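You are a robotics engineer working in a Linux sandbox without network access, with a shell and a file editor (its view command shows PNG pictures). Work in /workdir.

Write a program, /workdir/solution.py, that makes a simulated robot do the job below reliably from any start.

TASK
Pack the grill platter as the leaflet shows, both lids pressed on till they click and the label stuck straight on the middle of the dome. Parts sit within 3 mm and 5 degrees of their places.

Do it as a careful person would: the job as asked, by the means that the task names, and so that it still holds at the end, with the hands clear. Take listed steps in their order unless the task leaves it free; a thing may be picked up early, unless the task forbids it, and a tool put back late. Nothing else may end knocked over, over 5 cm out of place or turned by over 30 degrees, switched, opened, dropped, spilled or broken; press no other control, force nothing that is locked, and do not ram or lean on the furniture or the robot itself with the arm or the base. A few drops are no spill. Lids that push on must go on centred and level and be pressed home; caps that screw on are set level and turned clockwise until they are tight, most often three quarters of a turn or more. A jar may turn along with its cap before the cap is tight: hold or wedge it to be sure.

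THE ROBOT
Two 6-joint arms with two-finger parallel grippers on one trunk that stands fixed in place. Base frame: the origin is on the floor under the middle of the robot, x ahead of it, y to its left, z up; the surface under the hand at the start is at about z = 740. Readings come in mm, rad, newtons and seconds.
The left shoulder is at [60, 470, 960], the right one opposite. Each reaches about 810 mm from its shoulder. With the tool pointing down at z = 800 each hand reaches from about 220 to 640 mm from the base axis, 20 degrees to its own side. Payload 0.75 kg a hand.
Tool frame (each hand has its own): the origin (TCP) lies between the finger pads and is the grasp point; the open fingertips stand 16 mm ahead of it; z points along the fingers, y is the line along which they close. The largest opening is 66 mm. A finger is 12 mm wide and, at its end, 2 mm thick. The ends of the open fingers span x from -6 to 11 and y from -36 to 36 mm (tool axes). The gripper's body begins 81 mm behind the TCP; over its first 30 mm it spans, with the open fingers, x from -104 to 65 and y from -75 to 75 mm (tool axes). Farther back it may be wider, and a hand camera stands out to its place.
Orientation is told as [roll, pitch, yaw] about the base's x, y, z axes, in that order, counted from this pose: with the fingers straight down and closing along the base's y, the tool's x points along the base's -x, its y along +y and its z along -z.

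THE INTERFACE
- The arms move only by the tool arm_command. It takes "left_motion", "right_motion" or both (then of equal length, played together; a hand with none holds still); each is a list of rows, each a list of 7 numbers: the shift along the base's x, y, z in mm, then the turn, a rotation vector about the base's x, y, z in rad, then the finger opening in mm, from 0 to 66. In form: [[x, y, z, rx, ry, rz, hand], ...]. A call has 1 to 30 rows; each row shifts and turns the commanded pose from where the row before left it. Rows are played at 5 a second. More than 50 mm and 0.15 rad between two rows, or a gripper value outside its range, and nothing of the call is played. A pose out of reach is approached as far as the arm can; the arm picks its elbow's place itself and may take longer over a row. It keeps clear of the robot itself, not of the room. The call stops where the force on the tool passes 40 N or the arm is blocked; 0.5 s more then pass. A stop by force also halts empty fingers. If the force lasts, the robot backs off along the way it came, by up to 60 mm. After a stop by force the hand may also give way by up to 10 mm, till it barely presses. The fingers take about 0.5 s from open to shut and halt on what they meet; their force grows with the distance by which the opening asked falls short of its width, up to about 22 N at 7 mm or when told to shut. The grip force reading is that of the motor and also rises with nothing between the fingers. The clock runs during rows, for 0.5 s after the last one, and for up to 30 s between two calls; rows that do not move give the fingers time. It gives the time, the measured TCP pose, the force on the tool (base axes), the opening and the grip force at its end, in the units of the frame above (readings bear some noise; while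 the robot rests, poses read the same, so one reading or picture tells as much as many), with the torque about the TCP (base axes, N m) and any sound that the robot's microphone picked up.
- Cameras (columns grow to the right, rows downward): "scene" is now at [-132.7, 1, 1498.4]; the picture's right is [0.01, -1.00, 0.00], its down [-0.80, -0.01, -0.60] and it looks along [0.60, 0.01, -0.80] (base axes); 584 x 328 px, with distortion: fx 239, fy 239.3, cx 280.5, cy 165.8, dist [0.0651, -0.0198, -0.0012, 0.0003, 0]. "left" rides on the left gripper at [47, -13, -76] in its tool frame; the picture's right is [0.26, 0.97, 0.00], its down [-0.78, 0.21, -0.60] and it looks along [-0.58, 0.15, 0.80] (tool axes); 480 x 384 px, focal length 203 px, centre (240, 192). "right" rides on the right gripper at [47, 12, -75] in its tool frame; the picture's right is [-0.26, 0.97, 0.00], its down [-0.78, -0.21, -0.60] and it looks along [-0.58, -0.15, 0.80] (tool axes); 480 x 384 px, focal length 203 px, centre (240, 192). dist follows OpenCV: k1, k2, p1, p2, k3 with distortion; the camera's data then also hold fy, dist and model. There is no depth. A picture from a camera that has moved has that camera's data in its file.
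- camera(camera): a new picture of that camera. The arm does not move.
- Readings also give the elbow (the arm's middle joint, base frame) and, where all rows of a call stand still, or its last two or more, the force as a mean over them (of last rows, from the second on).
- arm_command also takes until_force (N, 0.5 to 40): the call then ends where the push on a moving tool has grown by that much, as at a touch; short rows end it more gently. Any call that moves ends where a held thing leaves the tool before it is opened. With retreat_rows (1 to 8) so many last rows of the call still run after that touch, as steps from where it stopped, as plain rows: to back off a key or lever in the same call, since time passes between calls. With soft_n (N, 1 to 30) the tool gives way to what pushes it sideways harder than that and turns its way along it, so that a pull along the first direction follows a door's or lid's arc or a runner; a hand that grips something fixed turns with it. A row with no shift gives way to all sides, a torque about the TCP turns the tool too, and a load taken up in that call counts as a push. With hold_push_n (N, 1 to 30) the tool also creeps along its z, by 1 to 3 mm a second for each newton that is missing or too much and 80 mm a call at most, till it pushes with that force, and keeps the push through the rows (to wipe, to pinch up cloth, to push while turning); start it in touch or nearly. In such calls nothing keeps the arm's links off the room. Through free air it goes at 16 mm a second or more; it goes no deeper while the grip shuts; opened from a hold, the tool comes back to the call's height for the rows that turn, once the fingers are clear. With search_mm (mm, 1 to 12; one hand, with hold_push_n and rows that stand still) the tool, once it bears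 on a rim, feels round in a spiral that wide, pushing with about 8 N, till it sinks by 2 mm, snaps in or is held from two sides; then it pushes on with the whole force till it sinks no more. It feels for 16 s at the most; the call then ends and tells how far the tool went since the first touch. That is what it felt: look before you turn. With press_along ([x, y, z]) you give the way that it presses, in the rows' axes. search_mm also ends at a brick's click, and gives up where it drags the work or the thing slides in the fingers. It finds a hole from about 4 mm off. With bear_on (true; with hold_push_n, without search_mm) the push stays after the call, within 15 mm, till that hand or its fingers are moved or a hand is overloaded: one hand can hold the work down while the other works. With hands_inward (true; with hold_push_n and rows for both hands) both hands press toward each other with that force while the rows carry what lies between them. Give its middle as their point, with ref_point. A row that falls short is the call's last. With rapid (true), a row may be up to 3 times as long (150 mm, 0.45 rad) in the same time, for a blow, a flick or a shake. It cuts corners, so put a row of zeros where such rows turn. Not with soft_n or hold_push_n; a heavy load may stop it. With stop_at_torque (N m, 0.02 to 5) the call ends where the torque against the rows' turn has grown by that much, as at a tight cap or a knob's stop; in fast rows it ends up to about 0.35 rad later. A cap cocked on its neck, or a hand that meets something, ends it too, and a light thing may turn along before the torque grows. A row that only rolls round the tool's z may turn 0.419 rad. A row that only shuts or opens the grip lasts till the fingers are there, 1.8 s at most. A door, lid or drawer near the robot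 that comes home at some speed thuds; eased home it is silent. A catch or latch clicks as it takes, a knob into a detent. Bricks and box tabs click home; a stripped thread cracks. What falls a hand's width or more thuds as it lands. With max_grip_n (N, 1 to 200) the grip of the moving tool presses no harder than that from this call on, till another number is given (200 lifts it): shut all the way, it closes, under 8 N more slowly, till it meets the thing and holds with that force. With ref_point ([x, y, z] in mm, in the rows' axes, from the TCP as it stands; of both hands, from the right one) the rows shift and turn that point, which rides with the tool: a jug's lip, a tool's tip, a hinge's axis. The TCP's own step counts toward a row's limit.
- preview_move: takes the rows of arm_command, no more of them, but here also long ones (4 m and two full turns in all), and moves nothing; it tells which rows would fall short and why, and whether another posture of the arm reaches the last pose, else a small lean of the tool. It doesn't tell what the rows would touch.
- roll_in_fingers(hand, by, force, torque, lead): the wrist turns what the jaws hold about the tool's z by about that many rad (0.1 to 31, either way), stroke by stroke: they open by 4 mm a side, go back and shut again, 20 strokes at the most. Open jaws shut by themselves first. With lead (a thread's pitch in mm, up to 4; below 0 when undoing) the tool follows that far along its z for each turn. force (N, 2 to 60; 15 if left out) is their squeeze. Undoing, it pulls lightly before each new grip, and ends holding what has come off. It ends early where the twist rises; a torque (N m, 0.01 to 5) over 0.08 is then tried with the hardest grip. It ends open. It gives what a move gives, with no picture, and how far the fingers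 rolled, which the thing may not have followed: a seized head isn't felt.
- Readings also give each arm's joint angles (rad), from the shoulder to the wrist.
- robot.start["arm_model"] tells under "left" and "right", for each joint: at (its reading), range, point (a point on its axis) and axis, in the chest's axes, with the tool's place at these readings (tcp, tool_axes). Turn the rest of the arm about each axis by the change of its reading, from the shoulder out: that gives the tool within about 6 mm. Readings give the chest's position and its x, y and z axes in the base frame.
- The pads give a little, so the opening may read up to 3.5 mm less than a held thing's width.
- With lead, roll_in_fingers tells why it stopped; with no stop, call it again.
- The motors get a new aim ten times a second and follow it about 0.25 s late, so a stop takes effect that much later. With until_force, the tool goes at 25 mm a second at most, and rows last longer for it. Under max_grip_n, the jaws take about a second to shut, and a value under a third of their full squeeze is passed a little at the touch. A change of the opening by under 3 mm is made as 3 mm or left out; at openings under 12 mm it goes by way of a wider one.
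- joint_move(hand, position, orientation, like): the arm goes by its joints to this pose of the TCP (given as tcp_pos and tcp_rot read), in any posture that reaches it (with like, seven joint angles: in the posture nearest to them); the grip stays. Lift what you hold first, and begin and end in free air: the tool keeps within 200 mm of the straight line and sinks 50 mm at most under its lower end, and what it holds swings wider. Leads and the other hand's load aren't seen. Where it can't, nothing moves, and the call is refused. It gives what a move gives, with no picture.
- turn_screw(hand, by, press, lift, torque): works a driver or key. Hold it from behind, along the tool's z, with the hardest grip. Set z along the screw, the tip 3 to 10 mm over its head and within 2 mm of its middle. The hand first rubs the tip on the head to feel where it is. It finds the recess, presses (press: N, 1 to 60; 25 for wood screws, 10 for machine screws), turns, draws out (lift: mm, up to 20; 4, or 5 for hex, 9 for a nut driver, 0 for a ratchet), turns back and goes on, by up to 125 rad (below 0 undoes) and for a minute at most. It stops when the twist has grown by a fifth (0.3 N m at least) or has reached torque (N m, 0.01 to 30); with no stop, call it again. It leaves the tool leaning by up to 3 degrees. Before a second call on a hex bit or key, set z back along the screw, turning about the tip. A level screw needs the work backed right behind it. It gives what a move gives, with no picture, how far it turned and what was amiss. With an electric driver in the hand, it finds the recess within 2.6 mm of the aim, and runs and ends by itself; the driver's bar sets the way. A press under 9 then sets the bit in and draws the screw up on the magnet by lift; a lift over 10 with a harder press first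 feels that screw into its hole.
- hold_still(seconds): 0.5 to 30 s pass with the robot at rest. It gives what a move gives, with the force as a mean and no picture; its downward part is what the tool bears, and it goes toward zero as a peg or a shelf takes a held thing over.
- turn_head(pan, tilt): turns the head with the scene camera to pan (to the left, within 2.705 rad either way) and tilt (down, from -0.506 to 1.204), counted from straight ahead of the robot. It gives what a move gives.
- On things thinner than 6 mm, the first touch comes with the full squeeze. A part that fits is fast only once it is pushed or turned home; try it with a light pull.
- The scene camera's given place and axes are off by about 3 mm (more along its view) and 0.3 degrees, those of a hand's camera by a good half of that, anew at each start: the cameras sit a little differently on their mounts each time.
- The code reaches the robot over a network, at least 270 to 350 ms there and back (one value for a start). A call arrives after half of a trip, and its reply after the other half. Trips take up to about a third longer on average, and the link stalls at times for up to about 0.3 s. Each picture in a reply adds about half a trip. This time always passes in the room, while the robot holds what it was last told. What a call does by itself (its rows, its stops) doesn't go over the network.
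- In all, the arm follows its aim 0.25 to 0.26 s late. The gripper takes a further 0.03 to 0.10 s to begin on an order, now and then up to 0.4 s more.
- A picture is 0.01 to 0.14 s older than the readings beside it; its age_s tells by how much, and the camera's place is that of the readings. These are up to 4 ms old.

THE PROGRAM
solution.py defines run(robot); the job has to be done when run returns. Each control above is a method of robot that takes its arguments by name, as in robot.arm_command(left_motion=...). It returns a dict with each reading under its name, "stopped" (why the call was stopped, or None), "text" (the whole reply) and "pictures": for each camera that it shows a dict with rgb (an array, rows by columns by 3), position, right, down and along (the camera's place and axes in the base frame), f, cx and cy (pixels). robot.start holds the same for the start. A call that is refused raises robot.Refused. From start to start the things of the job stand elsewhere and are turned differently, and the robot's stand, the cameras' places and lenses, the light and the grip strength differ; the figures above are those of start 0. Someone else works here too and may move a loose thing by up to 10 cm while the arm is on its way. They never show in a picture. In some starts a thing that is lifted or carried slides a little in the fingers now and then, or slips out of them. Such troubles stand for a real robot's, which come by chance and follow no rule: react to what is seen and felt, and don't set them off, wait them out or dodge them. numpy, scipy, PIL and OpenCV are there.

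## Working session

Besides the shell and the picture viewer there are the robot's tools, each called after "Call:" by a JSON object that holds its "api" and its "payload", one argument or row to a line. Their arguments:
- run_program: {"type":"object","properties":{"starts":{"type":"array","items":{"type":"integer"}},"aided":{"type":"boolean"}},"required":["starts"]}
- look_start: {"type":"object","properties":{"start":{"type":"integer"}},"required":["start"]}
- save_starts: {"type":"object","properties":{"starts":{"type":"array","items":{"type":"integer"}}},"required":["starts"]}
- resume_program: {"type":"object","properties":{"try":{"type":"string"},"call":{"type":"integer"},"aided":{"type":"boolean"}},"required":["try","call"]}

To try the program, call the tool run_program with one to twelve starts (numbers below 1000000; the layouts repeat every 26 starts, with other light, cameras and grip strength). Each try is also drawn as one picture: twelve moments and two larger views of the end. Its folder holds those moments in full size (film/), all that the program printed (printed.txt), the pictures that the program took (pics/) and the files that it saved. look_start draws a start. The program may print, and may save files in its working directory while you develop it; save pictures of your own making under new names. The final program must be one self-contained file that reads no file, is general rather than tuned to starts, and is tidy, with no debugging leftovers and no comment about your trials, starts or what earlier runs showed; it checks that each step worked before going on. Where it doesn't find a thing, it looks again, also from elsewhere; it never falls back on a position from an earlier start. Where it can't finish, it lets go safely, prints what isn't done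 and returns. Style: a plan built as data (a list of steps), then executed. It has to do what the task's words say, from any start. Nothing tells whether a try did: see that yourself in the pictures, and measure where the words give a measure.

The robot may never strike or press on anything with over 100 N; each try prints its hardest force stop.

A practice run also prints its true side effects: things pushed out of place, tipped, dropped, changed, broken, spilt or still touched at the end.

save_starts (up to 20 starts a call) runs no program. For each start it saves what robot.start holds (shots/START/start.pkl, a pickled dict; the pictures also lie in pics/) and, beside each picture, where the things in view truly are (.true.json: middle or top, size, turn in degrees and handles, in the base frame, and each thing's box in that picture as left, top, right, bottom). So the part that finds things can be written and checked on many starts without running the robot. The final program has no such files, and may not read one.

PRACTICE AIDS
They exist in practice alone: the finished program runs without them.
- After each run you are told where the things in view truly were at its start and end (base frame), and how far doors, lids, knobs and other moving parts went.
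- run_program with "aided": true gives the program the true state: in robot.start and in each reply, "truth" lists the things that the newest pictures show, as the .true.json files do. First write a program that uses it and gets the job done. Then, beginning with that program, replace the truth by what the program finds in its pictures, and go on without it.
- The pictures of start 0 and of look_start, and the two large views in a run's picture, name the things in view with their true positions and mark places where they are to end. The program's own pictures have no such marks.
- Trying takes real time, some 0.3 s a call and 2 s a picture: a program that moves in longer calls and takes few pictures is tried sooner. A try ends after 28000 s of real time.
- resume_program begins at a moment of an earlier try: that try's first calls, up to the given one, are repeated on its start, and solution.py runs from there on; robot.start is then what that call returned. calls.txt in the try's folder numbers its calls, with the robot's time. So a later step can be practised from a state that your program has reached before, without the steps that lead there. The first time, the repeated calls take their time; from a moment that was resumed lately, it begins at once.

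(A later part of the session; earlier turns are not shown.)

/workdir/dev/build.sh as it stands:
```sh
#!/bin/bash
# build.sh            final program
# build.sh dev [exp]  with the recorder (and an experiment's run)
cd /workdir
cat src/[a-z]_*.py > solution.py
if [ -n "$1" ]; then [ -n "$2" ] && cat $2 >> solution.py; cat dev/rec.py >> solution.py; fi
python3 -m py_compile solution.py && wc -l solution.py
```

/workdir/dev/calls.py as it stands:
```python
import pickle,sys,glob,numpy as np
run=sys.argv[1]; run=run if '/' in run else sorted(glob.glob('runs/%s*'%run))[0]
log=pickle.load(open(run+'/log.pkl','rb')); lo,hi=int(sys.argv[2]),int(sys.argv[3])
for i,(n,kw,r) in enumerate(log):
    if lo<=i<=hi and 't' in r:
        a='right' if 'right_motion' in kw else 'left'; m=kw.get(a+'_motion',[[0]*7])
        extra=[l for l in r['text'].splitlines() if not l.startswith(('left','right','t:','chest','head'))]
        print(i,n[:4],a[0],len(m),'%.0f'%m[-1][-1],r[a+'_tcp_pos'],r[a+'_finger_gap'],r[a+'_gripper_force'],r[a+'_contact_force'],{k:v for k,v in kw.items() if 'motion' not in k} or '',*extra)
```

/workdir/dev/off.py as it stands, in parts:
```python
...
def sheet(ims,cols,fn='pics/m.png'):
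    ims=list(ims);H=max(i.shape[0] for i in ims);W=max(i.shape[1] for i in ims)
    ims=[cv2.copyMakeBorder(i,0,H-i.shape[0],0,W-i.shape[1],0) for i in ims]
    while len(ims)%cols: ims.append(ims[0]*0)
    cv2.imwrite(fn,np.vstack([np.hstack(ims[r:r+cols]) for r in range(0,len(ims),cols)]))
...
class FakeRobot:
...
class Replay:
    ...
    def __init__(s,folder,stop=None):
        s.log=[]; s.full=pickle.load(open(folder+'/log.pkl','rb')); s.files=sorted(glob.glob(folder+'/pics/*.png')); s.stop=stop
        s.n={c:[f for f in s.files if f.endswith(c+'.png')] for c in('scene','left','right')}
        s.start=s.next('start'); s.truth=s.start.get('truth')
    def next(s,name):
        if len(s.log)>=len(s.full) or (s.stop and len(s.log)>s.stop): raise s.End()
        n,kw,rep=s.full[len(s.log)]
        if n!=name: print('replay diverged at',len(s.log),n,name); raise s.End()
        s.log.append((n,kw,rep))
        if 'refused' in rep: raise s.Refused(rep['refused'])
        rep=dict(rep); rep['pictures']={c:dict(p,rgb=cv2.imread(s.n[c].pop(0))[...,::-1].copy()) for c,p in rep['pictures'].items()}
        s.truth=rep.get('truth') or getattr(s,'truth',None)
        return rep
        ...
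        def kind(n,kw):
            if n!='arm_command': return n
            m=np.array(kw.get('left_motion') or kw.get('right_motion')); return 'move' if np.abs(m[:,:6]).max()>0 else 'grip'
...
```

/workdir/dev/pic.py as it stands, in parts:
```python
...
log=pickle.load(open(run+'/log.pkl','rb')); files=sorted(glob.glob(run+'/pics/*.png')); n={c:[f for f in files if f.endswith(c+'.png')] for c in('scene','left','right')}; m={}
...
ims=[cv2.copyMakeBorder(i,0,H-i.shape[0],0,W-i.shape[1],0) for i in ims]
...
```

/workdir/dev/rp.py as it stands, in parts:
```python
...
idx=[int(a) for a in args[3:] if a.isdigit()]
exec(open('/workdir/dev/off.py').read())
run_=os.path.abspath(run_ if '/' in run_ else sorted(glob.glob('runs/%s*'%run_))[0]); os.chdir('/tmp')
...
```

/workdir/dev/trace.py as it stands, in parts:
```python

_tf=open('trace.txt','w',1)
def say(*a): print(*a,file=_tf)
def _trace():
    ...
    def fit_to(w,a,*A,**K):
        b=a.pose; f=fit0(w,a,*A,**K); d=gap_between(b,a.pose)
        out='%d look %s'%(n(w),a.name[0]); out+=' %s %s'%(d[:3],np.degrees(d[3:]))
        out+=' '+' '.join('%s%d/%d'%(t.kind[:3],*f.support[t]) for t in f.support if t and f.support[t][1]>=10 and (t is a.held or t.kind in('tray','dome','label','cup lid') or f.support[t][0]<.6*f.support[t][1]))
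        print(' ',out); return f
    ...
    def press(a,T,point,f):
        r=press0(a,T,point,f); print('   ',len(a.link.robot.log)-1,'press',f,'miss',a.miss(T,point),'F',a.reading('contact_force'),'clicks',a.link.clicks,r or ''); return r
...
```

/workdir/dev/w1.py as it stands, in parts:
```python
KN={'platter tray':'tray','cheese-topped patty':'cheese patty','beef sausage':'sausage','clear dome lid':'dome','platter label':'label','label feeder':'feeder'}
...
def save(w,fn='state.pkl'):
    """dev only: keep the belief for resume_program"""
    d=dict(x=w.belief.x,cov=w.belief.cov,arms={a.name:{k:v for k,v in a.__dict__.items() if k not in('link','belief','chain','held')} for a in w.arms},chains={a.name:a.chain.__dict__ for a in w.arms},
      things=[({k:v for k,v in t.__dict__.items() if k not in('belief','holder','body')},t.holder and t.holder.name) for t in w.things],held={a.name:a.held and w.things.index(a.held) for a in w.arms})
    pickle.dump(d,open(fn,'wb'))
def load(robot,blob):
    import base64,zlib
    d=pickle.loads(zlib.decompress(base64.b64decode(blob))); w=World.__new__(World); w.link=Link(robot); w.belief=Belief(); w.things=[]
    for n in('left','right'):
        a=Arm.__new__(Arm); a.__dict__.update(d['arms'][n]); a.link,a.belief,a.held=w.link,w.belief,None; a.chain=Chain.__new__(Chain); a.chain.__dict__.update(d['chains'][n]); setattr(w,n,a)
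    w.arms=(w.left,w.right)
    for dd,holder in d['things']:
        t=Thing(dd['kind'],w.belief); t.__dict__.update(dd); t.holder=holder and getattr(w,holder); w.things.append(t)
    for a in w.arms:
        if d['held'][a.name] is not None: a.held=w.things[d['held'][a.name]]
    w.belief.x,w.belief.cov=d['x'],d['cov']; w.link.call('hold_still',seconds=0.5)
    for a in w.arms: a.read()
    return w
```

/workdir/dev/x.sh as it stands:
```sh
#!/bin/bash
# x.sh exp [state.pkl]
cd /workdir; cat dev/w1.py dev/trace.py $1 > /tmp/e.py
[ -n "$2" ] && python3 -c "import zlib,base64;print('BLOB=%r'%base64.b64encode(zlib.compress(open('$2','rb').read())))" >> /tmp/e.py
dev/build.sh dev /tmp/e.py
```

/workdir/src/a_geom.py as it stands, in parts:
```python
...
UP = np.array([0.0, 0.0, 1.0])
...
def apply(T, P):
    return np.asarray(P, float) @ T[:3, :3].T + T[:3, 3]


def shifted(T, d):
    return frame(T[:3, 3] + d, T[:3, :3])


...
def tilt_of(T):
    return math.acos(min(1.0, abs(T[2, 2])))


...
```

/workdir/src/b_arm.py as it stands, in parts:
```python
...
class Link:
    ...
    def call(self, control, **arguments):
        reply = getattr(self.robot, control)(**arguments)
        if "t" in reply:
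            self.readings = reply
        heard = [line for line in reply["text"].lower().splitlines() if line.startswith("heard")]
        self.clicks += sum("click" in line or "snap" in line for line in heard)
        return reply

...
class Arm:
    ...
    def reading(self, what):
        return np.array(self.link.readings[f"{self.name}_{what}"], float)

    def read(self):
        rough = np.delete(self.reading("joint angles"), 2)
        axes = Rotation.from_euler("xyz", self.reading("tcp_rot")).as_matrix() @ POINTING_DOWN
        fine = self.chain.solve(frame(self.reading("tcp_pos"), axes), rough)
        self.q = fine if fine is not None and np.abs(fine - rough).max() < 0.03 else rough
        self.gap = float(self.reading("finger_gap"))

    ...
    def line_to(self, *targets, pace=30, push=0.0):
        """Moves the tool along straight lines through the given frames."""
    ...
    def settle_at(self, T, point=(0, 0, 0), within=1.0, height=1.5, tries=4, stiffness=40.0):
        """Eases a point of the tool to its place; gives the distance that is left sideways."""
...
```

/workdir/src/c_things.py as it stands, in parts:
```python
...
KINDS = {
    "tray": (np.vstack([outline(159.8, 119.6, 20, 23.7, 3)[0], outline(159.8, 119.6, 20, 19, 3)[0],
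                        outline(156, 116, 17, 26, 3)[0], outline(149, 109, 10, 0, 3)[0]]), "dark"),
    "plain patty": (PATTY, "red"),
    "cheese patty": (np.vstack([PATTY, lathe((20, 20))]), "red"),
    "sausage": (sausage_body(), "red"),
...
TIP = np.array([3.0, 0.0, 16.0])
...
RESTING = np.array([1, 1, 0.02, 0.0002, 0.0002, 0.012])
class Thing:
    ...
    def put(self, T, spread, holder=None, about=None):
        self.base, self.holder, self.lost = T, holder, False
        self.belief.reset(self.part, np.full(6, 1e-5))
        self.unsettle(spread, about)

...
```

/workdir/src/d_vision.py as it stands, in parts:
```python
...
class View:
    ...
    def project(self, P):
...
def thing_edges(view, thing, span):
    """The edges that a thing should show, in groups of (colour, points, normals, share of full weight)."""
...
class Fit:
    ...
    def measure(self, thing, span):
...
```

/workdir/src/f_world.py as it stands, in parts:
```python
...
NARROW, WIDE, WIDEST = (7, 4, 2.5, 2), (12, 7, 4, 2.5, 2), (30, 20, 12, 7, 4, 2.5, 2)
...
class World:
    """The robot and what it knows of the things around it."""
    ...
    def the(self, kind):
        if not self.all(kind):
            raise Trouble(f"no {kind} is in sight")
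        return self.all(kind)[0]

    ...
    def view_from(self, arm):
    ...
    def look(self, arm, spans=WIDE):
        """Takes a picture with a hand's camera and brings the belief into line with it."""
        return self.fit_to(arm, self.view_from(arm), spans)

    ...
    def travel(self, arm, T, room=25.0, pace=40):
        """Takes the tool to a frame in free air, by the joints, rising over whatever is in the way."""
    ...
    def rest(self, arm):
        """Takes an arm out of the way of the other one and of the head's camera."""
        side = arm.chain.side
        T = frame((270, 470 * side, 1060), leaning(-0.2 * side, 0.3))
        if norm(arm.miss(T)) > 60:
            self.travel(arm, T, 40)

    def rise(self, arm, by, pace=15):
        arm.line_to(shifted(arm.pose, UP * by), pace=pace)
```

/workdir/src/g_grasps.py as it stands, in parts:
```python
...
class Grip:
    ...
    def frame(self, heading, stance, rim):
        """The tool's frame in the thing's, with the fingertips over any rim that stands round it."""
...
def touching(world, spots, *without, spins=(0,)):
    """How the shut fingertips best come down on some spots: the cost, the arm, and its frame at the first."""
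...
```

Call:
{"api": "run_program", "payload": {
  "starts": [0],
  "aided": true
}}

```text
start 0: the program ran to its end; ended at 1266 s after 534 calls; force stops 0; side effects: none; picture: runs/030_start0/film.png
truly, at the start (base frame, mm): platter tray middle [523.0, 217.0, 753.0], turned -88.0 degrees; plain patty middle [299.0, -54.0, 757.0], turned -88.0 degrees; cheese-topped patty middle [389.0, -51.0, 758.0], turned -88.0 degrees; plain patty middle [302.0, -139.0, 757.0], turned -88.0 degrees; cheese-topped patty middle [392.0, -136.0, 758.0], turned -88.0 degrees; plain patty middle [305.0, -224.0, 757.0], turned -88.0 degrees; cheese-topped patty middle [394.0, -221.0, 758.0], turned -88.0 degrees; beef sausage middle [282.0, 247.0, 759.0], turned -94.0 degrees; beef sausage middle [273.0, 107.0, 759.0], turned -94.0 degrees; beef sausage middle [331.0, 244.0, 759.0], turned -94.0 degrees; beef sausage middle [323.0, 104.0, 759.0], turned -94.0 degrees; butter cup middle [517.0, -30.0, 756.0], turned -73.0 degrees; platter label middle [540.0, -171.0, 815.0], turned -73.0 degrees; cup lid middle [606.0, -3.0, 745.0], turned -76.0 degrees; clear dome lid middle [491.0, 563.0, 771.0], turned 1.0 degrees; sausage board middle [302.0, 176.0, 744.0], turned -94.0 degrees
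truly, at the end (base frame, mm): platter tray middle [521.0, 217.0, 753.0], turned -89.0 degrees; plain patty middle [588.0, 322.0, 753.0], turned 91.0 degrees; cheese-topped patty middle [519.0, 323.0, 754.0], turned -88.0 degrees; plain patty middle [449.0, 318.0, 753.0], turned 91.0 degrees; cheese-topped patty middle [591.0, 115.0, 754.0], turned -85.0 degrees; plain patty middle [524.0, 114.0, 753.0], turned 91.0 degrees; cheese-topped patty middle [451.0, 113.0, 754.0], turned 92.0 degrees; beef sausage middle [608.0, 217.0, 755.0], turned -88.0 degrees; beef sausage middle [572.0, 218.0, 755.0], turned -89.0 degrees; beef sausage middle [434.0, 214.0, 755.0], turned -89.0 degrees; beef sausage middle [470.0, 216.0, 755.0], turned -88.0 degrees; platter label middle [540.0, -171.0, 815.0], turned -73.0 degrees; cup lid middle [520.0, 218.0, 774.0], turned -104.0 degrees; clear dome lid middle [500.0, 569.0, 771.0], turned 4.0 degrees; sausage board middle [302.0, 176.0, 744.0], turned -94.0 degrees
Trying to pack a cheese patty: the cheese patty isn't where it should be
Trying to close the butter cup: the cup lid isn't where it should be
Trying to close the butter cup: the cup lid isn't where it should be
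Trying to close the dome: the tray isn't where it should be
Trying to close the dome: the tray isn't where it should be
Trying to close the dome: the tray isn't where it should be
Trying to close the dome: the tray isn't where it should be
Trying to close the dome: the tray isn't where it should be
Not done: close the dome; stick the label on; smooth the label
```

```bash
cd /workdir; grep -v -e ' look ' -e ' ease ' runs/030_start0/trace.txt | cut -c1-170 | head -150
```

```text
0 STEP 0 find the parts t 0.0
   4 found tray [517.8 221.0 740.0] 91 truth [  5.2  -4.0] z[740.0, 766.0] yaw -88 tilt 0
   4 found feeder [585.6 -150.6 740.0] 288 
   4 found patty board [342.4 -134.2 740.0] 92 
   4 found sausage board [295.8 178.2 740.0] 86 truth [  6.2  -2.2] z[740.0, 748.0] yaw -94 tilt 0
   4 found plain patty [295.9 -135.7 748.0] 0 truth [  6.1  -3.3] z[748.0, 766.0] yaw -88 tilt 0
   4 found plain patty [292.9 -51.1 748.0] 0 truth [  6.1  -2.9] z[748.0, 766.0] yaw -88 tilt 0
   4 found plain patty [298.9 -220.5 748.0] 0 truth [  6.1  -3.5] z[748.0, 766.0] yaw -88 tilt 0
   4 found cheese patty [385.6 -132.8 748.0] 0 truth [  6.4  -3.2] z[748.0, 768.0] yaw -88 tilt 0
   4 found cheese patty [382.9 -47.9 748.0] 0 truth [  6.1  -3.1] z[748.0, 768.0] yaw -88 tilt 0
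   4 found cheese patty [388.8 -217.2 748.0] 0 truth [  5.2  -3.8] z[748.0, 768.0] yaw -88 tilt 0
   4 found sausage [268.1 110.0 748.0] 87 truth [  4.9  -3.0] z[748.0, 771.0] yaw -94 tilt 0
   4 found sausage [276.6 249.7 748.0] 86 truth [  5.4  -2.7] z[748.0, 771.0] yaw -94 tilt 0
   4 found sausage [318.1 106.9 748.0] 87 truth [  4.9  -2.9] z[748.0, 771.0] yaw -94 tilt 0
   4 found sausage [326.9 247.0 748.0] 86 truth [  4.1  -3.0] z[748.0, 771.0] yaw -94 tilt 0
   4 found butter cup [514.0 -26.0 740.0] 0 truth [  3.0  -4.0] z[740.0, 772.0] yaw -73 tilt 0
   4 found cup lid [599.2   0.8 740.0] 0 truth [  6.8  -3.8] z[740.0, 751.0] yaw -76 tilt 0
   4 found dome [483.9 567.9 740.0] 182 truth [  7.1  -4.9] z[740.0, 802.0] yaw 1 tilt 0
15 STEP 1 pack a plain patty t 51.7
15 PICK left plain patty [303.7 -51.4 748.0] tilt 15 stretch 0.902
   held gap 48.4 [ -1.2   0.3   0.8] [ -0.2   0.4   0.1] truth [ -3.4  -0.6] z[771.0, 790.0] yaw -88 tilt 1
40 SET plain patty off [ -1.3  -0.3  -0.0] truth [ -3.1  -4.5] z[744.0, 762.0] yaw 92 tilt 0 | tray truth [ -4.0  -3.6] 
40 STEP 2 pack a plain patty t 108.8
40 PICK left plain patty [306.3 -139.9 748.0] tilt 32 stretch 0.909
   held gap 47.8 [ -2.1  -0.1   2.8] [  0.9  -1.4  -0.3] truth [ -4.9   2.4] z[777.0, 796.0] yaw -89 tilt 0
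64 SET plain patty off [ -0.1  -2.0  -0.0] truth [ -1.6  -4.1] z[744.0, 762.0] yaw 92 tilt 0 | tray truth [ -3.5  -3.7] 
64 STEP 3 pack a plain patty t 167.5
64 PICK right plain patty [309.2 -225.4 748.0] tilt 0 stretch 0.577
   held gap 49.3 [ -0.5   0.1   1.0] [ -1.0  -0.3   0.2] truth [ -4.2   0.9] z[780.0, 799.0] yaw -88 tilt 0
87 SET plain patty off [  0.6   0.0  -0.0] truth [ -5.0   1.0] z[748.0, 766.0] yaw 92 tilt 0 | tray truth [ -5.3  -2.0] 
87 PICK left plain patty [306.0 -75.0 748.0] tilt 15 stretch 0.903
   held gap 48.4 [ -3.5   0.1   1.9] [  0.7   0.5  -0.2] truth [ -5.2   0.8] z[776.0, 795.0] yaw 92 tilt 1
111 SET plain patty off [  0.1   0.3  -0.0] truth [ -2.3  -2.2] z[744.0, 762.0] yaw 91 tilt 0 | tray truth [ -1.7  -3.8] 
111 STEP 4 pack a cheese patty t 286.8
111 PICK left cheese patty [392.6 -50.0 748.0] tilt 21 stretch 0.899
   held gap 48.4 [ -1.0   0.2   3.4] [  0.2  -4.3   0.0] truth [ -5.1   1.0] z[778.0, 799.0] yaw -88 tilt 0
132 SET cheese patty off [ -0.7  -0.4  -0.0] truth [ -4.2  -1.8] z[744.0, 764.0] yaw -87 tilt 0 | tray truth [ -4.7  -2.3] 
132 STEP 5 pack a cheese patty t 329.2
132 PICK left cheese patty [396.1 -134.9 748.0] tilt 37 stretch 0.942
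TROUBLE the cheese patty isn't where it should be
   144 found cheese patty [367.8 -41.6 748.0] 0 truth [ -2.8  -2.4] z[748.0, 768.0] yaw -85 tilt 0
144 PICK left cheese patty [367.8 -41.6 748.0] tilt 27 stretch 0.843
   held gap 49.4 [ -1.1  -0.0   1.7] [  0.6  -3.2  -0.5] truth [ -6.4  -0.1] z[779.0, 799.0] yaw -85 tilt 0
165 SET cheese patty off [ -1.3   0.7   0.0] truth [ -5.7  -1.6] z[744.0, 764.0] yaw -85 tilt 0 | tray truth [ -4.6  -2.3] 
165 STEP 6 pack a cheese patty t 405.2
165 PICK right cheese patty [400.1 -220.6 748.0] tilt 0 stretch 0.697
   held gap 48.5 [  0.3  -0.1  -0.0] [ -0.2  -0.6   0.1] truth [ -5.4  -0.3] z[777.0, 798.0] yaw -88 tilt 1
190 SET cheese patty off [  1.7  -0.9  -0.0] truth [ -5.2   0.9] z[748.0, 768.0] yaw 91 tilt 0 | tray truth [ -4.6  -2.3] 
190 PICK left cheese patty [337.2 -60.9 748.0] tilt 15 stretch 0.906
   held gap 48.5 [ -0.8   0.2   3.2] [  0.0  -0.1  -0.1] truth [ -6.0   0.1] z[781.0, 802.0] yaw 92 tilt 0
209 SET cheese patty off [ -1.7   1.4  -0.0] truth [ -5.8  -2.9] z[744.0, 764.0] yaw 92 tilt 0 | tray truth [ -5.5  -2.9] 
209 STEP 7 pack a sausage t 515.2
209 PICK left sausage [284.8 249.8 748.0] tilt 17 stretch 0.433
   held gap 22.8 [ -0.6   0.3  -0.6] [ -0.6  -0.7   0.3] truth [ -3.0  -2.6] z[783.0, 807.0] yaw -94 tilt 1
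236 SET sausage off [  0.3  -1.8   0.0] truth [ -3.5  -3.8] z[744.0, 767.0] yaw -88 tilt 0 | tray truth [ -4.2  -3.6] 
236 STEP 8 pack a sausage t 572.6
236 PICK left sausage [334.9 246.1 748.0] tilt 7 stretch 0.623
   held gap 22.6 [ -0.6   0.1   0.0] [ -0.4  -0.4   0.0] truth [ -3.7  -2.8] z[781.0, 804.0] yaw -94 tilt 0
256 SET sausage off [  0.4  -0.6   0.0] truth [ -2.7  -3.8] z[744.0, 767.0] yaw -89 tilt 0 | tray truth [ -3.3  -3.9] 
256 STEP 9 pack a sausage t 613.2
256 PICK left sausage [276.7 108.9 748.0] tilt 8 stretch 0.660
   held gap 22.8 [ -0.4   0.2   0.2] [ -0.8  -1.3   0.1] truth [ -4.4  -1.1] z[782.0, 807.0] yaw -94 tilt 2
276 SET sausage off [ -0.2   0.4   0.0] truth [ -3.4  -4.3] z[744.0, 767.0] yaw -89 tilt 0 | tray truth [ -3.6  -3.7] 
276 STEP 10 pack a sausage t 652.9
276 PICK left sausage [326.9 106.1 748.0] tilt 0 stretch 0.749
   held gap 22.9 [ -1.8   0.2   3.7] [ -0.8  -2.2   0.3] truth [ -4.9  -2.0] z[784.0, 808.0] yaw -94 tilt 2
294 SET sausage off [  0.1   0.1   0.0] truth [ -4.3  -3.9] z[744.0, 767.0] yaw -88 tilt 0 | tray truth [ -4.2  -3.8] 
294 STEP 11 put the butter cup in the middle t 688.5
294 PICK left butter cup [523.2 -27.6 740.0] tilt 37 stretch 0.923
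   held gap 48.4 [ -1.9  -0.2   0.1] [  0.8   0.0   0.2] truth [ -5.4  -2.3] z[771.0, 804.0] yaw -73 tilt 0
322 SET butter cup off [ -0.1   0.3   0.0] truth [ -4.7  -2.6] z[744.0, 776.0] yaw -92 tilt 0 | tray truth [ -4.8  -3.3] 
322 STEP 12 close the butter cup t 749.5
322 DRAG left [610.3   0.8 740.0] [-90.0   0.0   0.0] tilt 41
    330 press 2 miss [  0.5  -2.5   0.6] F [ -7.7   7.2   6.8] clicks 0 
TROUBLE the cup lid isn't where it should be
   340 found cup lid [583.7  -1.6 740.0] 0 truth [ -3.7  -0.4] z[740.0, 751.0] yaw -77 tilt 0
340 DRAG left [583.7  -1.6 740.0] [-90.0   0.0   0.0] tilt 37
    347 press 2 miss [  0.3  -1.3  -0.2] F [ -2.2   2.8   3.1] clicks 0 
TROUBLE the cup lid isn't where it should be
   356 found cup lid [556.3  -1.5 740.0] 0 truth [ -3.3  -0.5] z[740.0, 751.0] yaw -82 tilt 0
356 PICK left cup lid [556.3  -1.5 740.0] tilt 37 stretch 0.926
   held gap 55.8 [  0.9  -0.1  -1.4] [  1.3   6.7  -0.3] truth [ -8.5   0.3] z[771.0, 783.0] yaw -83 tilt 0
392 SET cup lid off [  0.4  -0.3   0.0] truth [ -3.7  -2.6] z[769.0, 780.0] yaw -104 tilt 0 | tray truth [ -3.7  -2.9] 
392 PRESS_HOME t 914.9
    400 press 2 miss [  0.8   0.1  -1.8] F [ -7.1   4.9   4.8] clicks 0 
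    401 press 5 miss [  0.4   0.2  -1.4] F [ -0.2  -0.3  14.7] clicks 0 
    402 press 8 miss [  0.3   0.3  -1.3] F [ -4.1   2.2  16.1] clicks 0 
    403 press 11 miss [  0.3   0.4  -1.1] F [  0.0   0.4  20.2] clicks 0 
    404 press 14 miss [  0.4   0.2  -0.3] F [ -4.7   3.0  22.8] clicks 1 
405 STEP 13 close the dome t 946.6
405 PICK left dome [493.0 564.3 740.0] tilt 0 stretch 0.577
   held gap 22.8 [ -1.3   2.3   6.5] [ -1.7  -2.6   0.2] truth [  0.6  -4.4] z[773.0, 837.0] yaw 1 tilt 0
TROUBLE the tray isn't where it should be
   424 found tray [525.3 220.9 740.0] 90 truth [ -4.3  -3.9] z[740.0, 766.0] yaw -89 tilt 0
433 PICK left dome [493.7 566.2 740.0] tilt 0 stretch 0.579
   held gap 22.9 [  0.9   1.1  -0.9] [  0.1   0.2   0.3] truth [  0.9  -3.2] z[774.0, 836.0] yaw 2 tilt 0
TROUBLE the tray isn't where it should be
   453 found tray [526.8 223.1 740.0] 90 truth [ -5.8  -6.1] z[740.0, 766.0] yaw -89 tilt 0
459 PICK left dome [494.5 568.3 740.0] tilt 0 stretch 0.581
   held gap 22.8 [  1.6   1.8   2.6] [ -1.1  -0.1   0.6] truth [ -0.3  -2.5] z[772.0, 837.0] yaw 3 tilt 0
TROUBLE the tray isn't where it should be
   479 found tray [526.8 224.3 740.0] 90 truth [ -5.8  -7.3] z[740.0, 766.0] yaw -89 tilt 0
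484 PICK left dome [497.5 568.9 740.0] tilt 0 stretch 0.586
   held gap 22.6 [  0.8   1.5   2.1] [ -0.9   0.1   0.3] truth [  0.7  -2.4] z[773.0, 835.0] yaw 3 tilt 0
TROUBLE the tray isn't where it should be
   504 found tray [527.0 222.5 740.0] 90 truth [ -6.0  -5.5] z[740.0, 766.0] yaw -89 tilt 0
509 PICK left dome [499.2 570.3 740.0] tilt 0 stretch 0.589
   held gap 22.9 [ -0.7   1.3   1.0] [ -0.6  -0.6   0.3] truth [  0.0  -4.1] z[774.0, 837.0] yaw 3 tilt 0
TROUBLE the tray isn't where it should be
```

View /workdir/runs/030_start0/film.png

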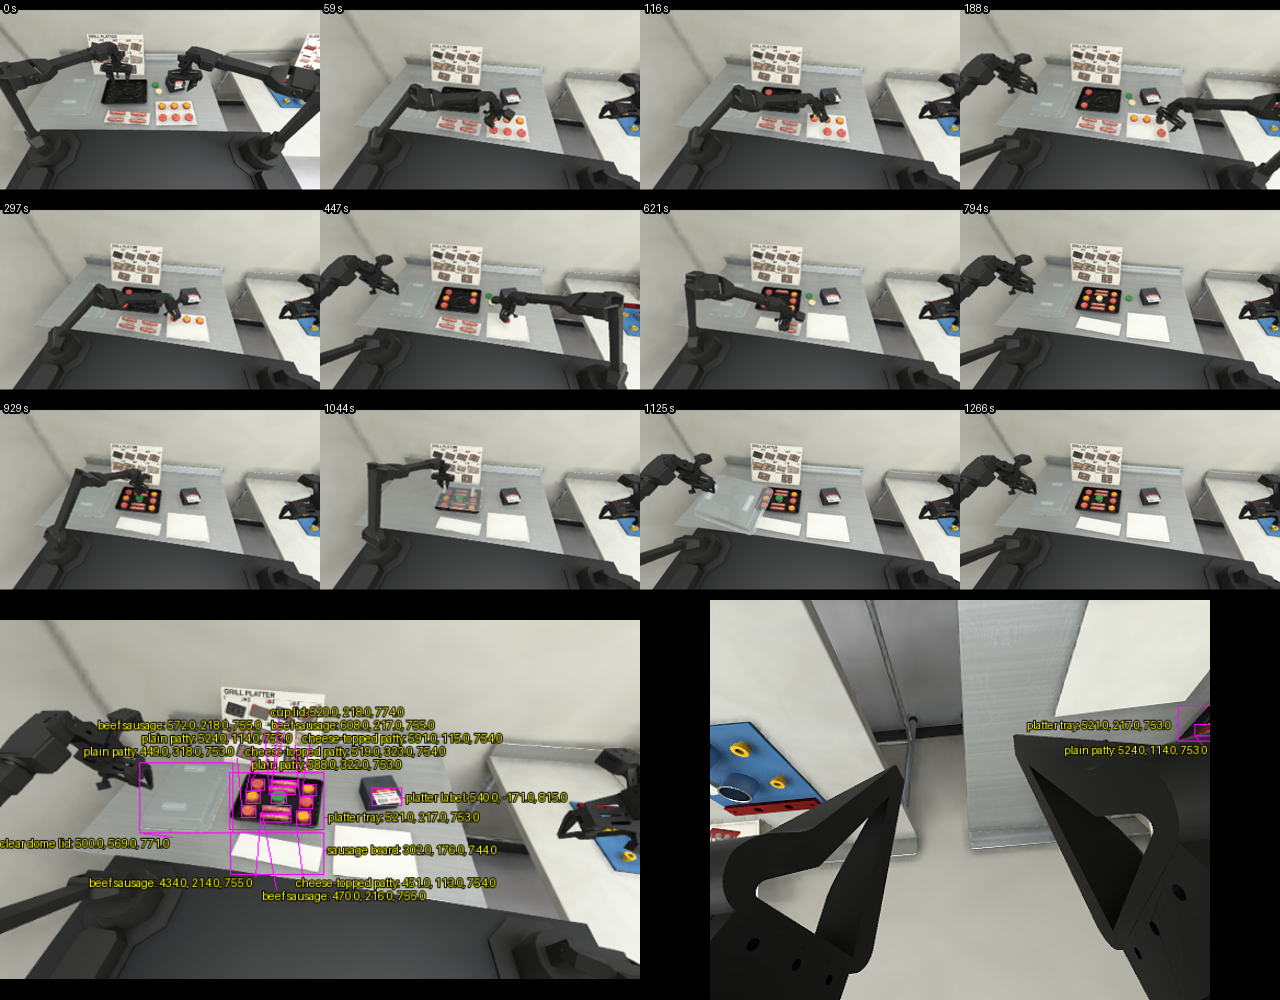

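```bash
cd /workdir; awk '/STEP 12/,/STEP 14/' runs/030_start0/trace.txt | cut -c1-190 | head -95; python3 dev/calls.py 030 328 334
```

```text
322 STEP 12 close the butter cup t 749.5
322 DRAG left [610.3   0.8 740.0] [-90.0   0.0   0.0] tilt 41
  325 look l [ -0.7  -1.7   0.6] [ -0.3   0.1   0.1] tra41/42 cup87/97
  327 look l [ -0.2  -0.4   0.5] [  0.0  -0.1  -0.1] tra23/35 cup68/84
    328 ease [ -0.3   0.1 -12.3] -> [  0.0  -0.0  -2.5] 0.5deg
    329 ease [  0.0  -0.0  -2.5] -> [  0.0  -0.2  -0.9] 0.6deg
    330 press 2 miss [  0.5  -2.5   0.6] F [ -7.7   7.2   6.8] clicks 0 
  333 look l [ -2.6  -1.8  -0.0] [  0.0  -0.1  -0.4] tra44/52 cup0/93
TROUBLE the cup lid isn't where it should be
   340 found cup lid [583.7  -1.6 740.0] 0 truth [ -3.7  -0.4] z[740.0, 751.0] yaw -77 tilt 0
340 DRAG left [583.7  -1.6 740.0] [-90.0   0.0   0.0] tilt 37
  343 look l [  0.4  -0.4   0.5] [ -0.3   0.0   0.2] tra38/40 cup89/99
  345 look l [  0.0  -0.5   0.5] [  0.0  -0.2  -0.1] tra22/41 cup64/79
    346 ease [ -0.7  -0.4  -9.0] -> [  1.0  -1.4   1.0] 1.1deg
    347 press 2 miss [  0.3  -1.3  -0.2] F [ -2.2   2.8   3.1] clicks 0 
  350 look l [ -1.2  -0.7   0.3] [ -0.1   0.0  -0.1] tra51/56 cup0/92
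TROUBLE the cup lid isn't where it should be
   356 found cup lid [556.3  -1.5 740.0] 0 truth [ -3.3  -0.5] z[740.0, 751.0] yaw -82 tilt 0
356 PICK left cup lid [556.3  -1.5 740.0] tilt 37 stretch 0.926
  359 look l [ -0.3  -0.8  -0.4] [ -0.1   0.0   0.1] tra35/38 cup95/102
  361 look l [  0.9   0.4  -0.1] [  0.2  -0.3  -0.2] tra27/33 cup77/106
    362 ease [ -0.5  -0.7 -16.4] -> [  1.0   0.7   0.6] 0.7deg
  365 look l [ -0.9  -0.7   0.3] [ -0.0   0.2   0.0] tra24/29 cup34/81
  365 look l [ -0.9  -0.6   0.4] [ -0.0   0.2   0.0] tra22/27 cup35/84
   held gap 55.8 [  0.9  -0.1  -1.4] [  1.3   6.7  -0.3] truth [ -8.5   0.3] z[771.0, 783.0] yaw -83 tilt 0
  368 look l [ -0.8  -0.1  -1.1] [ -0.1   0.2  -0.1] tra112/130 fee11/19 cup57/77
  370 look l [ -0.7   0.3  -0.3] [  0.1   0.3   0.2] tra77/98 pla3/10 sau23/107 but0/31 cup67/79
  370 look l [ -0.8   0.3  -0.3] [  0.1   0.3   0.2] tra77/101 pla3/10 sau22/107 but0/32 cup68/77
    371 ease [  0.1   2.0   0.0] -> [ -0.9   0.4  -0.5] 0.3deg
    372 ease [ -0.9   0.4  -4.3] -> [ -1.6  -0.7   0.7] 0.6deg
    373 ease [ -1.6  -0.7   0.0] -> [  0.6   0.4  -0.1] 0.3deg
  374 look l [  0.1   0.3   0.0] [  0.1  -0.0   0.0] tra70/87 sau17/102 cup70/84
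    375 ease [  1.6  -2.7   0.0] -> [ -1.0  -2.6   1.0] 1.6deg
    376 ease [ -1.0  -2.6   0.0] -> [ -1.3  -1.7   0.1] 1.8deg
    377 ease [ -1.3  -1.7   0.0] -> [  0.9  -0.3  -0.2] 1.3deg
    378 ease [  0.9  -0.3   0.0] -> [  0.2  -0.7  -0.3] 1.4deg
  379 look l [ -0.3  -0.2   0.3] [ -0.1   0.0  -0.0] tra70/90 sau24/100 cup68/88
    380 ease [  1.6  -2.7   0.0] -> [ -1.2  -1.6  -0.3] 1.6deg
    381 ease [ -1.2  -1.6   0.0] -> [  1.3  -0.3  -0.1] 1.0deg
    382 ease [  1.3  -0.3   0.0] -> [ -1.0  -0.3  -0.8] 1.4deg
    383 ease [ -1.0  -0.3   0.0] -> [  0.5   0.9  -0.3] 1.3deg
  384 look l [ -0.1   0.2   0.1] [ -0.0  -0.0  -0.0] tra89/105 sau46/105 cup66/87
  384 look l [ -0.2   0.1   0.0] [ -0.0  -0.0  -0.0] tra88/105 sau45/105 cup63/87
    385 ease [  0.5   1.1   0.0] -> [ -1.0  -0.1   0.0] 1.1deg
    386 ease [ -1.0  -0.1 -12.3] -> [ -1.5  -0.2  -2.7] 1.2deg
    387 ease [ -1.5  -0.2  -2.7] -> [ -0.2  -0.1  -2.3] 0.7deg
    388 ease [ -0.2  -0.1  -2.3] -> [ -0.9  -0.1  -2.1] 0.7deg
    389 ease [ -0.9  -0.1  -2.1] -> [ -0.9   0.8  -1.2] 0.7deg
  392 look l [ -0.1  -0.0  -0.4] [ -0.1   0.1  -0.0] tra164/183 cup69/116
392 SET cup lid off [  0.4  -0.3   0.0] truth [ -3.7  -2.6] z[769.0, 780.0] yaw -104 tilt 0 | tray truth [ -3.7  -2.9] 
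392 PRESS_HOME t 914.9
  395 look l [  0.6  -0.3  -0.2] [ -0.0  -0.1   0.0] tra306/319 cup65/69
  397 look l [ -0.3  -0.1   0.4] [  0.1   0.1  -0.0] tra199/214 cup56/76
    398 ease [ -0.1   0.2  -7.4] -> [ -2.0   1.4  -3.4] 0.9deg
    399 ease [ -2.0   1.4  -3.4] -> [ -1.0   0.8  -2.0] 0.8deg
    400 press 2 miss [  0.8   0.1  -1.8] F [ -7.1   4.9   4.8] clicks 0 
    401 press 5 miss [  0.4   0.2  -1.4] F [ -0.2  -0.3  14.7] clicks 0 
    402 press 8 miss [  0.3   0.3  -1.3] F [ -4.1   2.2  16.1] clicks 0 
    403 press 11 miss [  0.3   0.4  -1.1] F [  0.0   0.4  20.2] clicks 0 
    404 press 14 miss [  0.4   0.2  -0.3] F [ -4.7   3.0  22.8] clicks 1 
405 STEP 13 close the dome t 946.6
405 PICK left dome [493.0 564.3 740.0] tilt 0 stretch 0.577
  407 look l [  0.2  -0.6  -0.3] [ -0.1  -0.0  -0.1] dom156/203
  409 look l [  0.6   0.2   0.8] [  0.0  -0.2   0.0] dom157/223
    410 ease [ -0.1  -0.1 -39.9] -> [  1.9   1.3   0.6] 1.0deg
    411 ease [  1.9   1.3   0.0] -> [ -0.6  -0.1  -0.2] 0.9deg
  414 look l [ -0.0   0.0  -0.0] [  0.0   0.0  -0.0] dom110/185
   held gap 22.8 [ -1.3   2.3   6.5] [ -1.7  -2.6   0.2] truth [  0.6  -4.4] z[773.0, 837.0] yaw 1 tilt 0
  416 look l [  0.1  -0.0  -0.7] [ -0.1   0.0   0.1] tra67/211 pla0/28 pla5/35 che17/43 che16/62 sau14/52 cup87/90 dom153/186
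TROUBLE the tray isn't where it should be
   424 found tray [525.3 220.9 740.0] 90 truth [ -4.3  -3.9] z[740.0, 766.0] yaw -89 tilt 0
    428 ease [ -3.1  -0.2  -2.2] -> [ -2.9  -0.1  -2.3] 0.5deg
    429 ease [ -2.9  -0.1  -2.3] -> [ -3.0  -0.2  -2.2] 0.3deg
    430 ease [ -3.0  -0.2  -2.2] -> [ -3.1  -0.3  -2.1] 0.2deg
    431 ease [ -3.1  -0.3  -2.1] -> [ -3.0  -0.2  -2.0] 0.5deg
433 PICK left dome [493.7 566.2 740.0] tilt 0 stretch 0.579
  435 look l [ -0.1  -0.1  -0.3] [  0.0   0.0  -0.1] dom152/196
  437 look l [  0.8   0.4   0.6] [  0.1  -0.2  -0.0] dom164/229
    438 ease [ -0.5  -0.2 -35.0] -> [  1.8   1.0   2.3] 0.6deg
    439 ease [  1.8   1.0   2.3] -> [  0.4   0.2   0.9] 0.3deg
  442 look l [ -0.0   0.0  -0.0] [  0.0   0.0  -0.0] dom58/104
  442 look l [ -0.0   0.0  -0.0] [  0.0   0.0  -0.0] dom57/102
   held gap 22.9 [  0.9   1.1  -0.9] [  0.1   0.2   0.3] truth [  0.9  -3.2] z[774.0, 836.0] yaw 2 tilt 0
  445 look l [  0.3   0.8  -0.1] [  0.2  -0.1  -0.2] tra78/230 pla0/27 pla0/21 che18/31 che19/64 sau19/41 cup95/96 dom127/182
TROUBLE the tray isn't where it should be
   453 found tray [526.8 223.1 740.0] 90 truth [ -5.8  -6.1] z[740.0, 766.0] yaw -89 tilt 0
    457 ease [ -0.6   0.9   1.5] -> [ -0.6   0.4   1.1] 0.1deg
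459 PICK left dome [494.5 568.3 740.0] tilt 0 stretch 0.581
  461 look l [  0.3   0.2   0.3] [  0.1  -0.1  -0.1] dom154/195
  463 look l [  0.8   0.1   0.5] [  0.0  -0.2   0.0] dom156/223
    464 ease [ -0.7  -0.4 -41.0] -> [  3.5  -0.0  -0.2] 0.1deg
    465 ease [  3.5  -0.0   0.0] -> [ -0.5   0.4  -0.4] 1.2deg
  468 look l [ -0.0   0.0  -0.0] [  0.0   0.0  -0.0] dom54/103
  468 look l [ -0.0   0.0   0.0] [  0.0   0.0  -0.0] dom56/104
   held gap 22.8 [  1.6   1.8   2.6] [ -1.1  -0.1   0.6] truth [ -0.3  -2.5] z[772.0, 837.0] yaw 3 tilt 0
328 arm_ l 7 0 [586.1, 2.2, 774.8] 0.0 1.9 [-0.3, -0.6, -0.3] 
329 arm_ l 6 0 [586.0, 2.4, 773.2] 0.0 1.6 [-4.3, 3.1, 0.0] 
330 arm_ l 9 0 [585.7, 4.5, 768.8] 0.0 1.7 [-7.7, 7.2, 6.8] 
331 arm_ l 22 0 [493.4, 5.3, 758.2] 0.0 1.3 [-0.6, -1.2, -3.1] 
332 arm_ l 10 0 [493.7, 7.7, 809.0] 0.0 1.4 [2.2, -2.0, -0.3] 
334 arm_ l 1 0 [492.8, 7.0, 809.1] 0.0 1.6 [-0.9, 0.7, -0.6] 
```

```bash
cd /workdir; time python3 dev/rp.py 030 2 1.4 -o 408 410 417 420
```

```text
Trying to pack a cheese patty: the cheese patty isn't where it should be
replay diverged at 251 camera arm_command
real	0m19.600s
user	0m29.869s
sys	0m0.278s
```

```bash
cd /workdir; python3 - <<'E'
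s=open('dev/w1.py').read()
s=s.replace("    pickle.dump(d,open(fn,'wb'))\n","    d['at']=len(w.link.robot.log)-1\n    if fn is None: return d\n    pickle.dump(d,open(fn,'wb'))\n")
s=s.replace("    d=pickle.loads(zlib.decompress(base64.b64decode(blob))); w=World.__new__(World)","    w=restore(robot,pickle.loads(zlib.decompress(base64.b64decode(blob)))); w.link.call('hold_still',seconds=0.5)\n    for a in w.arms: a.read()\n    return w\ndef restore(robot,d):\n    w=World.__new__(World)")
s=s.replace("    w.belief.x,w.belief.cov=d['x'],d['cov']; w.link.call('hold_still',seconds=0.5)\n    for a in w.arms: a.read()\n","    w.belief.x,w.belief.cov=d['x'],d['cov']\n")
open('dev/w1.py','w').write(s)
s=open('dev/trace.py').read()
s=s.replace("        b=a.pose; f=fit0(w,a,*A,**K);","        pickle.dump((a.name,A[1],save(w,None)),_ff); _ff.flush()\n        b=a.pose; f=fit0(w,a,*A,**K);").replace("_tf=open(","_ff=open('fits.pkl','wb')\n_tf=open(")
open('dev/trace.py','w').write(s)
E
cat > dev/fl.py <<'E'
# library: re-fit recorded looks with the current source
import sys,os
exec(open('/workdir/dev/off.py').read()); exec(open('/workdir/dev/w1.py').read())
class Run:
    def __init__(s,name):
        s.dir=name if '/' in name else sorted(glob.glob('/workdir/runs/%s*'%name))[0]; s.log=pickle.load(open(s.dir+'/log.pkl','rb')); s.fits={}
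        files=sorted(glob.glob(s.dir+'/pics/*.png')); n={c:[f for f in files if f.endswith(c+'.png')] for c in('scene','left','right')}; s.pics={}
        for i,(nm,kw,rep) in list(enumerate(s.log))[::-1]:
            for c in rep.get('pictures',{}):
                if n[c]: s.pics[i,c]=n[c].pop()
        if os.path.exists(s.dir+'/fits.pkl'):
            f=open(s.dir+'/fits.pkl','rb')
            while True:
                try: a,sp,d=pickle.load(f)
                except EOFError: break
                s.fits.setdefault(d['at'],[]).append((a,sp,d))
    def picture(s,i,c): return dict(s.log[i][2]['pictures'][c],rgb=cv2.imread(s.pics[i,c])[...,::-1].copy())
    def truth(s,i): return {(KN.get(t['name'],t['name']),k):t for k,t in enumerate(s.log[i][2].get('truth') or [])}
    def setup(s,i,k=-1):
        import copy
        a,sp,d=s.fits[i][k]; w=restore(FakeRobot(s.log[0][2]),copy.deepcopy(d)); arm=getattr(w,a)
        for t in w.things: t.body=KINDS[t.kind][0]
        w.link.picture=lambda c:s.picture(i,c)
        for e in w.arms: e.read=lambda:None
        return w,arm,w.view_from(arm),sp
def overlay(f,sc=1.5,mp=None,crop=None,text='',things=None):
    v=f.view; im=(255*np.clip(v.rgb[...,::-1]/255.,0,1)**.8).astype(np.uint8)
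    if mp: m=v.maps[mp]; im=np.repeat((255*(m-m.min())/(m.max()-m.min())).astype(np.uint8)[...,None],3,2)
    im=cv2.resize(im,None,fx=sc,fy=sc,interpolation=cv2.INTER_CUBIC)
    def dot(uv,c):
        for u in ((uv+.5)*sc-.5):
            if 0<=u[0]<im.shape[1]-2 and 0<=u[1]<im.shape[0]-2: im[int(u[1]+.5):int(u[1]+.5)+1+(sc>2),int(u[0]+.5):int(u[0]+.5)+1+(sc>2)]=c
    for t in things or f.things:
        for g in thing_edges(v,t,2): uv,d=v.project(g[1]); dot(uv[d>15],(0,255,255))
        for local,n,px,sh in f.measure(t,2)[0]: dot(px,(255,0,255))
    im=im[::-1,::-1].copy()
    if crop: x,y,w,h=[int(c*sc) for c in crop]; im=im[y:y+h,x:x+w].copy()
    cv2.putText(im,text,(3,14),0,.5,(0,255,255)); return im
E
cat > dev/fit.py <<'E'
# fit.py run cols scale [map=red] [cx,y,w,h] [-p] idx.. : re-fit and draw (-p: the prior)
exec(open('/workdir/dev/fl.py').read()); A=sys.argv[1:]; R=Run(A[0]); ims=[]; mp=crop=None
for a in A[3:]:
    if a.startswith('map='): mp=a[4:] or None
    elif a[0]=='c': crop=list(map(int,a[1:].split(','))) if a[1:] else None
    elif a.isdigit():
        w,arm,v,sp=R.setup(int(a)); f=w.fit_to(arm,v,(sp if '-p' not in A else ()))
        print(a,' '.join('%s%d/%d'%(t.kind[:3],*f.support[t]) for t in f.support if f.support[t][1]>5)); ims.append(overlay(f,float(A[2]),mp,crop,a))
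sheet(ims,int(A[1]),'/workdir/pics/m.png')
E
cat > dev/exp15.py <<'E'
def run(robot):
    w=load(robot,BLOB); lid=w.the('cup lid'); L=w.left
    def st(tag):
        w.link.picture('left'); t=[t for t in robot.truth if t['name']=='cup lid'][0]; print(tag,apply(L.pose,TIP),L.reading('contact_force'),t['centre'],t['tilt'])
        return t
    L.opening=0
    for spins,push,pace in(((-60,),3,6),((0,),3,6),((0,),1,6),((0,),6,6)):
        shift=np.array([-24.,0,0]); top=lid.place+UP*11
        c,a,T=touching(w,[top+[-4,0,0]],lid,spins=spins); print(c,a.name,np.degrees(tilt_of(T)),spins,push)
        if a is not L: w.rest(L); L=a; L.opening=0
        lever=T[:3,3]-lid.place; at=lambda h:frame(lid.place+lever+UP*h,T[:3,:3])
        w.travel(L,at(40)); w.look(L,WIDEST); L.line_to(at(12),pace=12); w.look(L); L.settle_at(at(3),TIP,within=2.5,height=2.5); t0=st('above')
        L.press(at(0),TIP,push*.6); st('pressed')
        for k in(1,2): L.line_to(shifted(at(0),shift*k/2),pace=pace,push=push); t=st(k)
        lid.put(shifted(lid.pose,np.r_[np.array(t['centre'][:2])-t0['centre'][:2],0]),RESTING*3); w.rise(L,30)
E
dev/x.sh dev/exp15.py runs/030_start0/state12.pkl; sed -n 321,325p runs/030_start0/calls.txt | cut -c1-150; python3 dev/pic.py 030 2 1.3 414 416 326 327
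```

```text
2046 solution.py
321 749.5 s arm_command
322 749.8 s camera
323 758.1 s arm_command
324 759.6 s arm_command
325 759.9 s cameraTraceback (most recent call last):
  File "/workdir/dev/pic.py", line 13, in <module>
    f=m[k]; i=cv2.imread(f)
      ~^^^
KeyError: 326
```

Call:
{"api": "resume_program", "payload": {
  "try": "runs/030_start0",
  "call": 322,
  "aided": true
}}

```text
start 0: the program ran to its end; ended at 855 s after 55 calls; force stops 0; side effects: none; picture: runs/031_start0/film.png
truly, at the start (base frame, mm): platter tray middle [523.0, 217.0, 753.0], turned -88.0 degrees; plain patty middle [299.0, -54.0, 757.0], turned -88.0 degrees; cheese-topped patty middle [389.0, -51.0, 758.0], turned -88.0 degrees; plain patty middle [302.0, -139.0, 757.0], turned -88.0 degrees; cheese-topped patty middle [392.0, -136.0, 758.0], turned -88.0 degrees; plain patty middle [305.0, -224.0, 757.0], turned -88.0 degrees; cheese-topped patty middle [394.0, -221.0, 758.0], turned -88.0 degrees; beef sausage middle [282.0, 247.0, 759.0], turned -94.0 degrees; beef sausage middle [273.0, 107.0, 759.0], turned -94.0 degrees; beef sausage middle [331.0, 244.0, 759.0], turned -94.0 degrees; beef sausage middle [323.0, 104.0, 759.0], turned -94.0 degrees; butter cup middle [517.0, -30.0, 756.0], turned -73.0 degrees; platter label middle [540.0, -171.0, 815.0], turned -73.0 degrees; cup lid middle [606.0, -3.0, 745.0], turned -76.0 degrees; clear dome lid middle [491.0, 563.0, 771.0], turned 1.0 degrees; sausage board middle [302.0, 176.0, 744.0], turned -94.0 degrees
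truly, at the end (base frame, mm): platter tray middle [521.0, 217.0, 753.0], turned -89.0 degrees; cheese-topped patty middle [519.0, 322.0, 754.0], turned -88.0 degrees; plain patty middle [450.0, 317.0, 753.0], turned 91.0 degrees; cheese-topped patty middle [592.0, 115.0, 754.0], turned -85.0 degrees; plain patty middle [524.0, 114.0, 753.0], turned 91.0 degrees; cheese-topped patty middle [452.0, 112.0, 754.0], turned 92.0 degrees; beef sausage middle [572.0, 218.0, 755.0], turned -89.0 degrees; beef sausage middle [435.0, 214.0, 755.0], turned -89.0 degrees; beef sausage middle [470.0, 216.0, 755.0], turned -88.0 degrees; butter cup middle [521.0, 218.0, 760.0], turned -92.0 degrees; platter label middle [540.0, -171.0, 815.0], turned -73.0 degrees; cup lid middle [543.0, 3.0, 745.0], turned -76.0 degrees; clear dome lid middle [491.0, 563.0, 771.0], turned 1.0 degrees; label feeder middle [586.0, -157.0, 777.0], turned -73.0 degrees; patty board middle [347.0, -137.0, 744.0], turned -88.0 degrees; sausage board middle [302.0, 176.0, 744.0], turned -94.0 degrees
6.750490972350896 left 41.0 (-60,) 3
above [605.1  -0.6 757.9] [  1.4  -0.8  -0.5] [606.0, -3.0, 745.0] 0
pressed [603.9   0.8 752.6] [ -9.4   7.6   3.6] [606.0, -3.0, 746.0] 0
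1 [595.0   1.4 752.7] [ -2.0   1.9   1.7] [597.0, -3.0, 745.0] 0
2 [582.5   1.5 752.6] [  0.1   1.2   0.3] [585.0, -2.0, 745.0] 0
4.516201905158461 left 41.0 (0,) 3
above [585.3   0.3 757.9] [ -3.0   2.1  -0.2] [584.0, -2.0, 745.0] 0
pressed [583.8   0.3 754.6] [ -3.4   1.8   4.7] [585.0, -2.0, 745.0] 0
1 [574.4   2.2 754.7] [  0.1   0.6   1.4] [576.0, -1.0, 745.0] 0
2 [562.8   1.0 754.6] [  3.8  -2.9  -0.9] [567.0, -1.0, 746.0] 0
3.4117449263814197 left 37.0 (0,) 1
above [566.2   3.6 755.3] [ -1.9   2.1  -1.4] [566.0, 0.0, 745.0] 0
pressed [566.5   1.1 756.5] [  3.0  -2.6  -0.7] [566.0, 0.0, 745.0] 0
1 [556.5   2.8 754.1] [  0.3  -1.5   2.3] [564.0, 0.0, 745.0] 0
2 [543.6   2.7 754.1] [ -1.9   1.4   1.6] [560.0, 0.0, 747.0] 3
3.110999976088924 left 37.0 (0,) 6
above [560.4   2.8 757.7] [  3.0  -3.9  -0.7] [559.0, 0.0, 745.0] 0
pressed [560.0   3.4 753.4] [ -9.6   8.4  11.4] [561.0, -2.0, 745.0] 0
1 [551.8   4.6 754.1] [ -0.8   1.5  -0.1] [554.0, 0.0, 745.0] 0
2 [538.9   4.7 754.0] [ -1.2   2.1  -0.2] [544.0, 3.0, 745.0] 0
```

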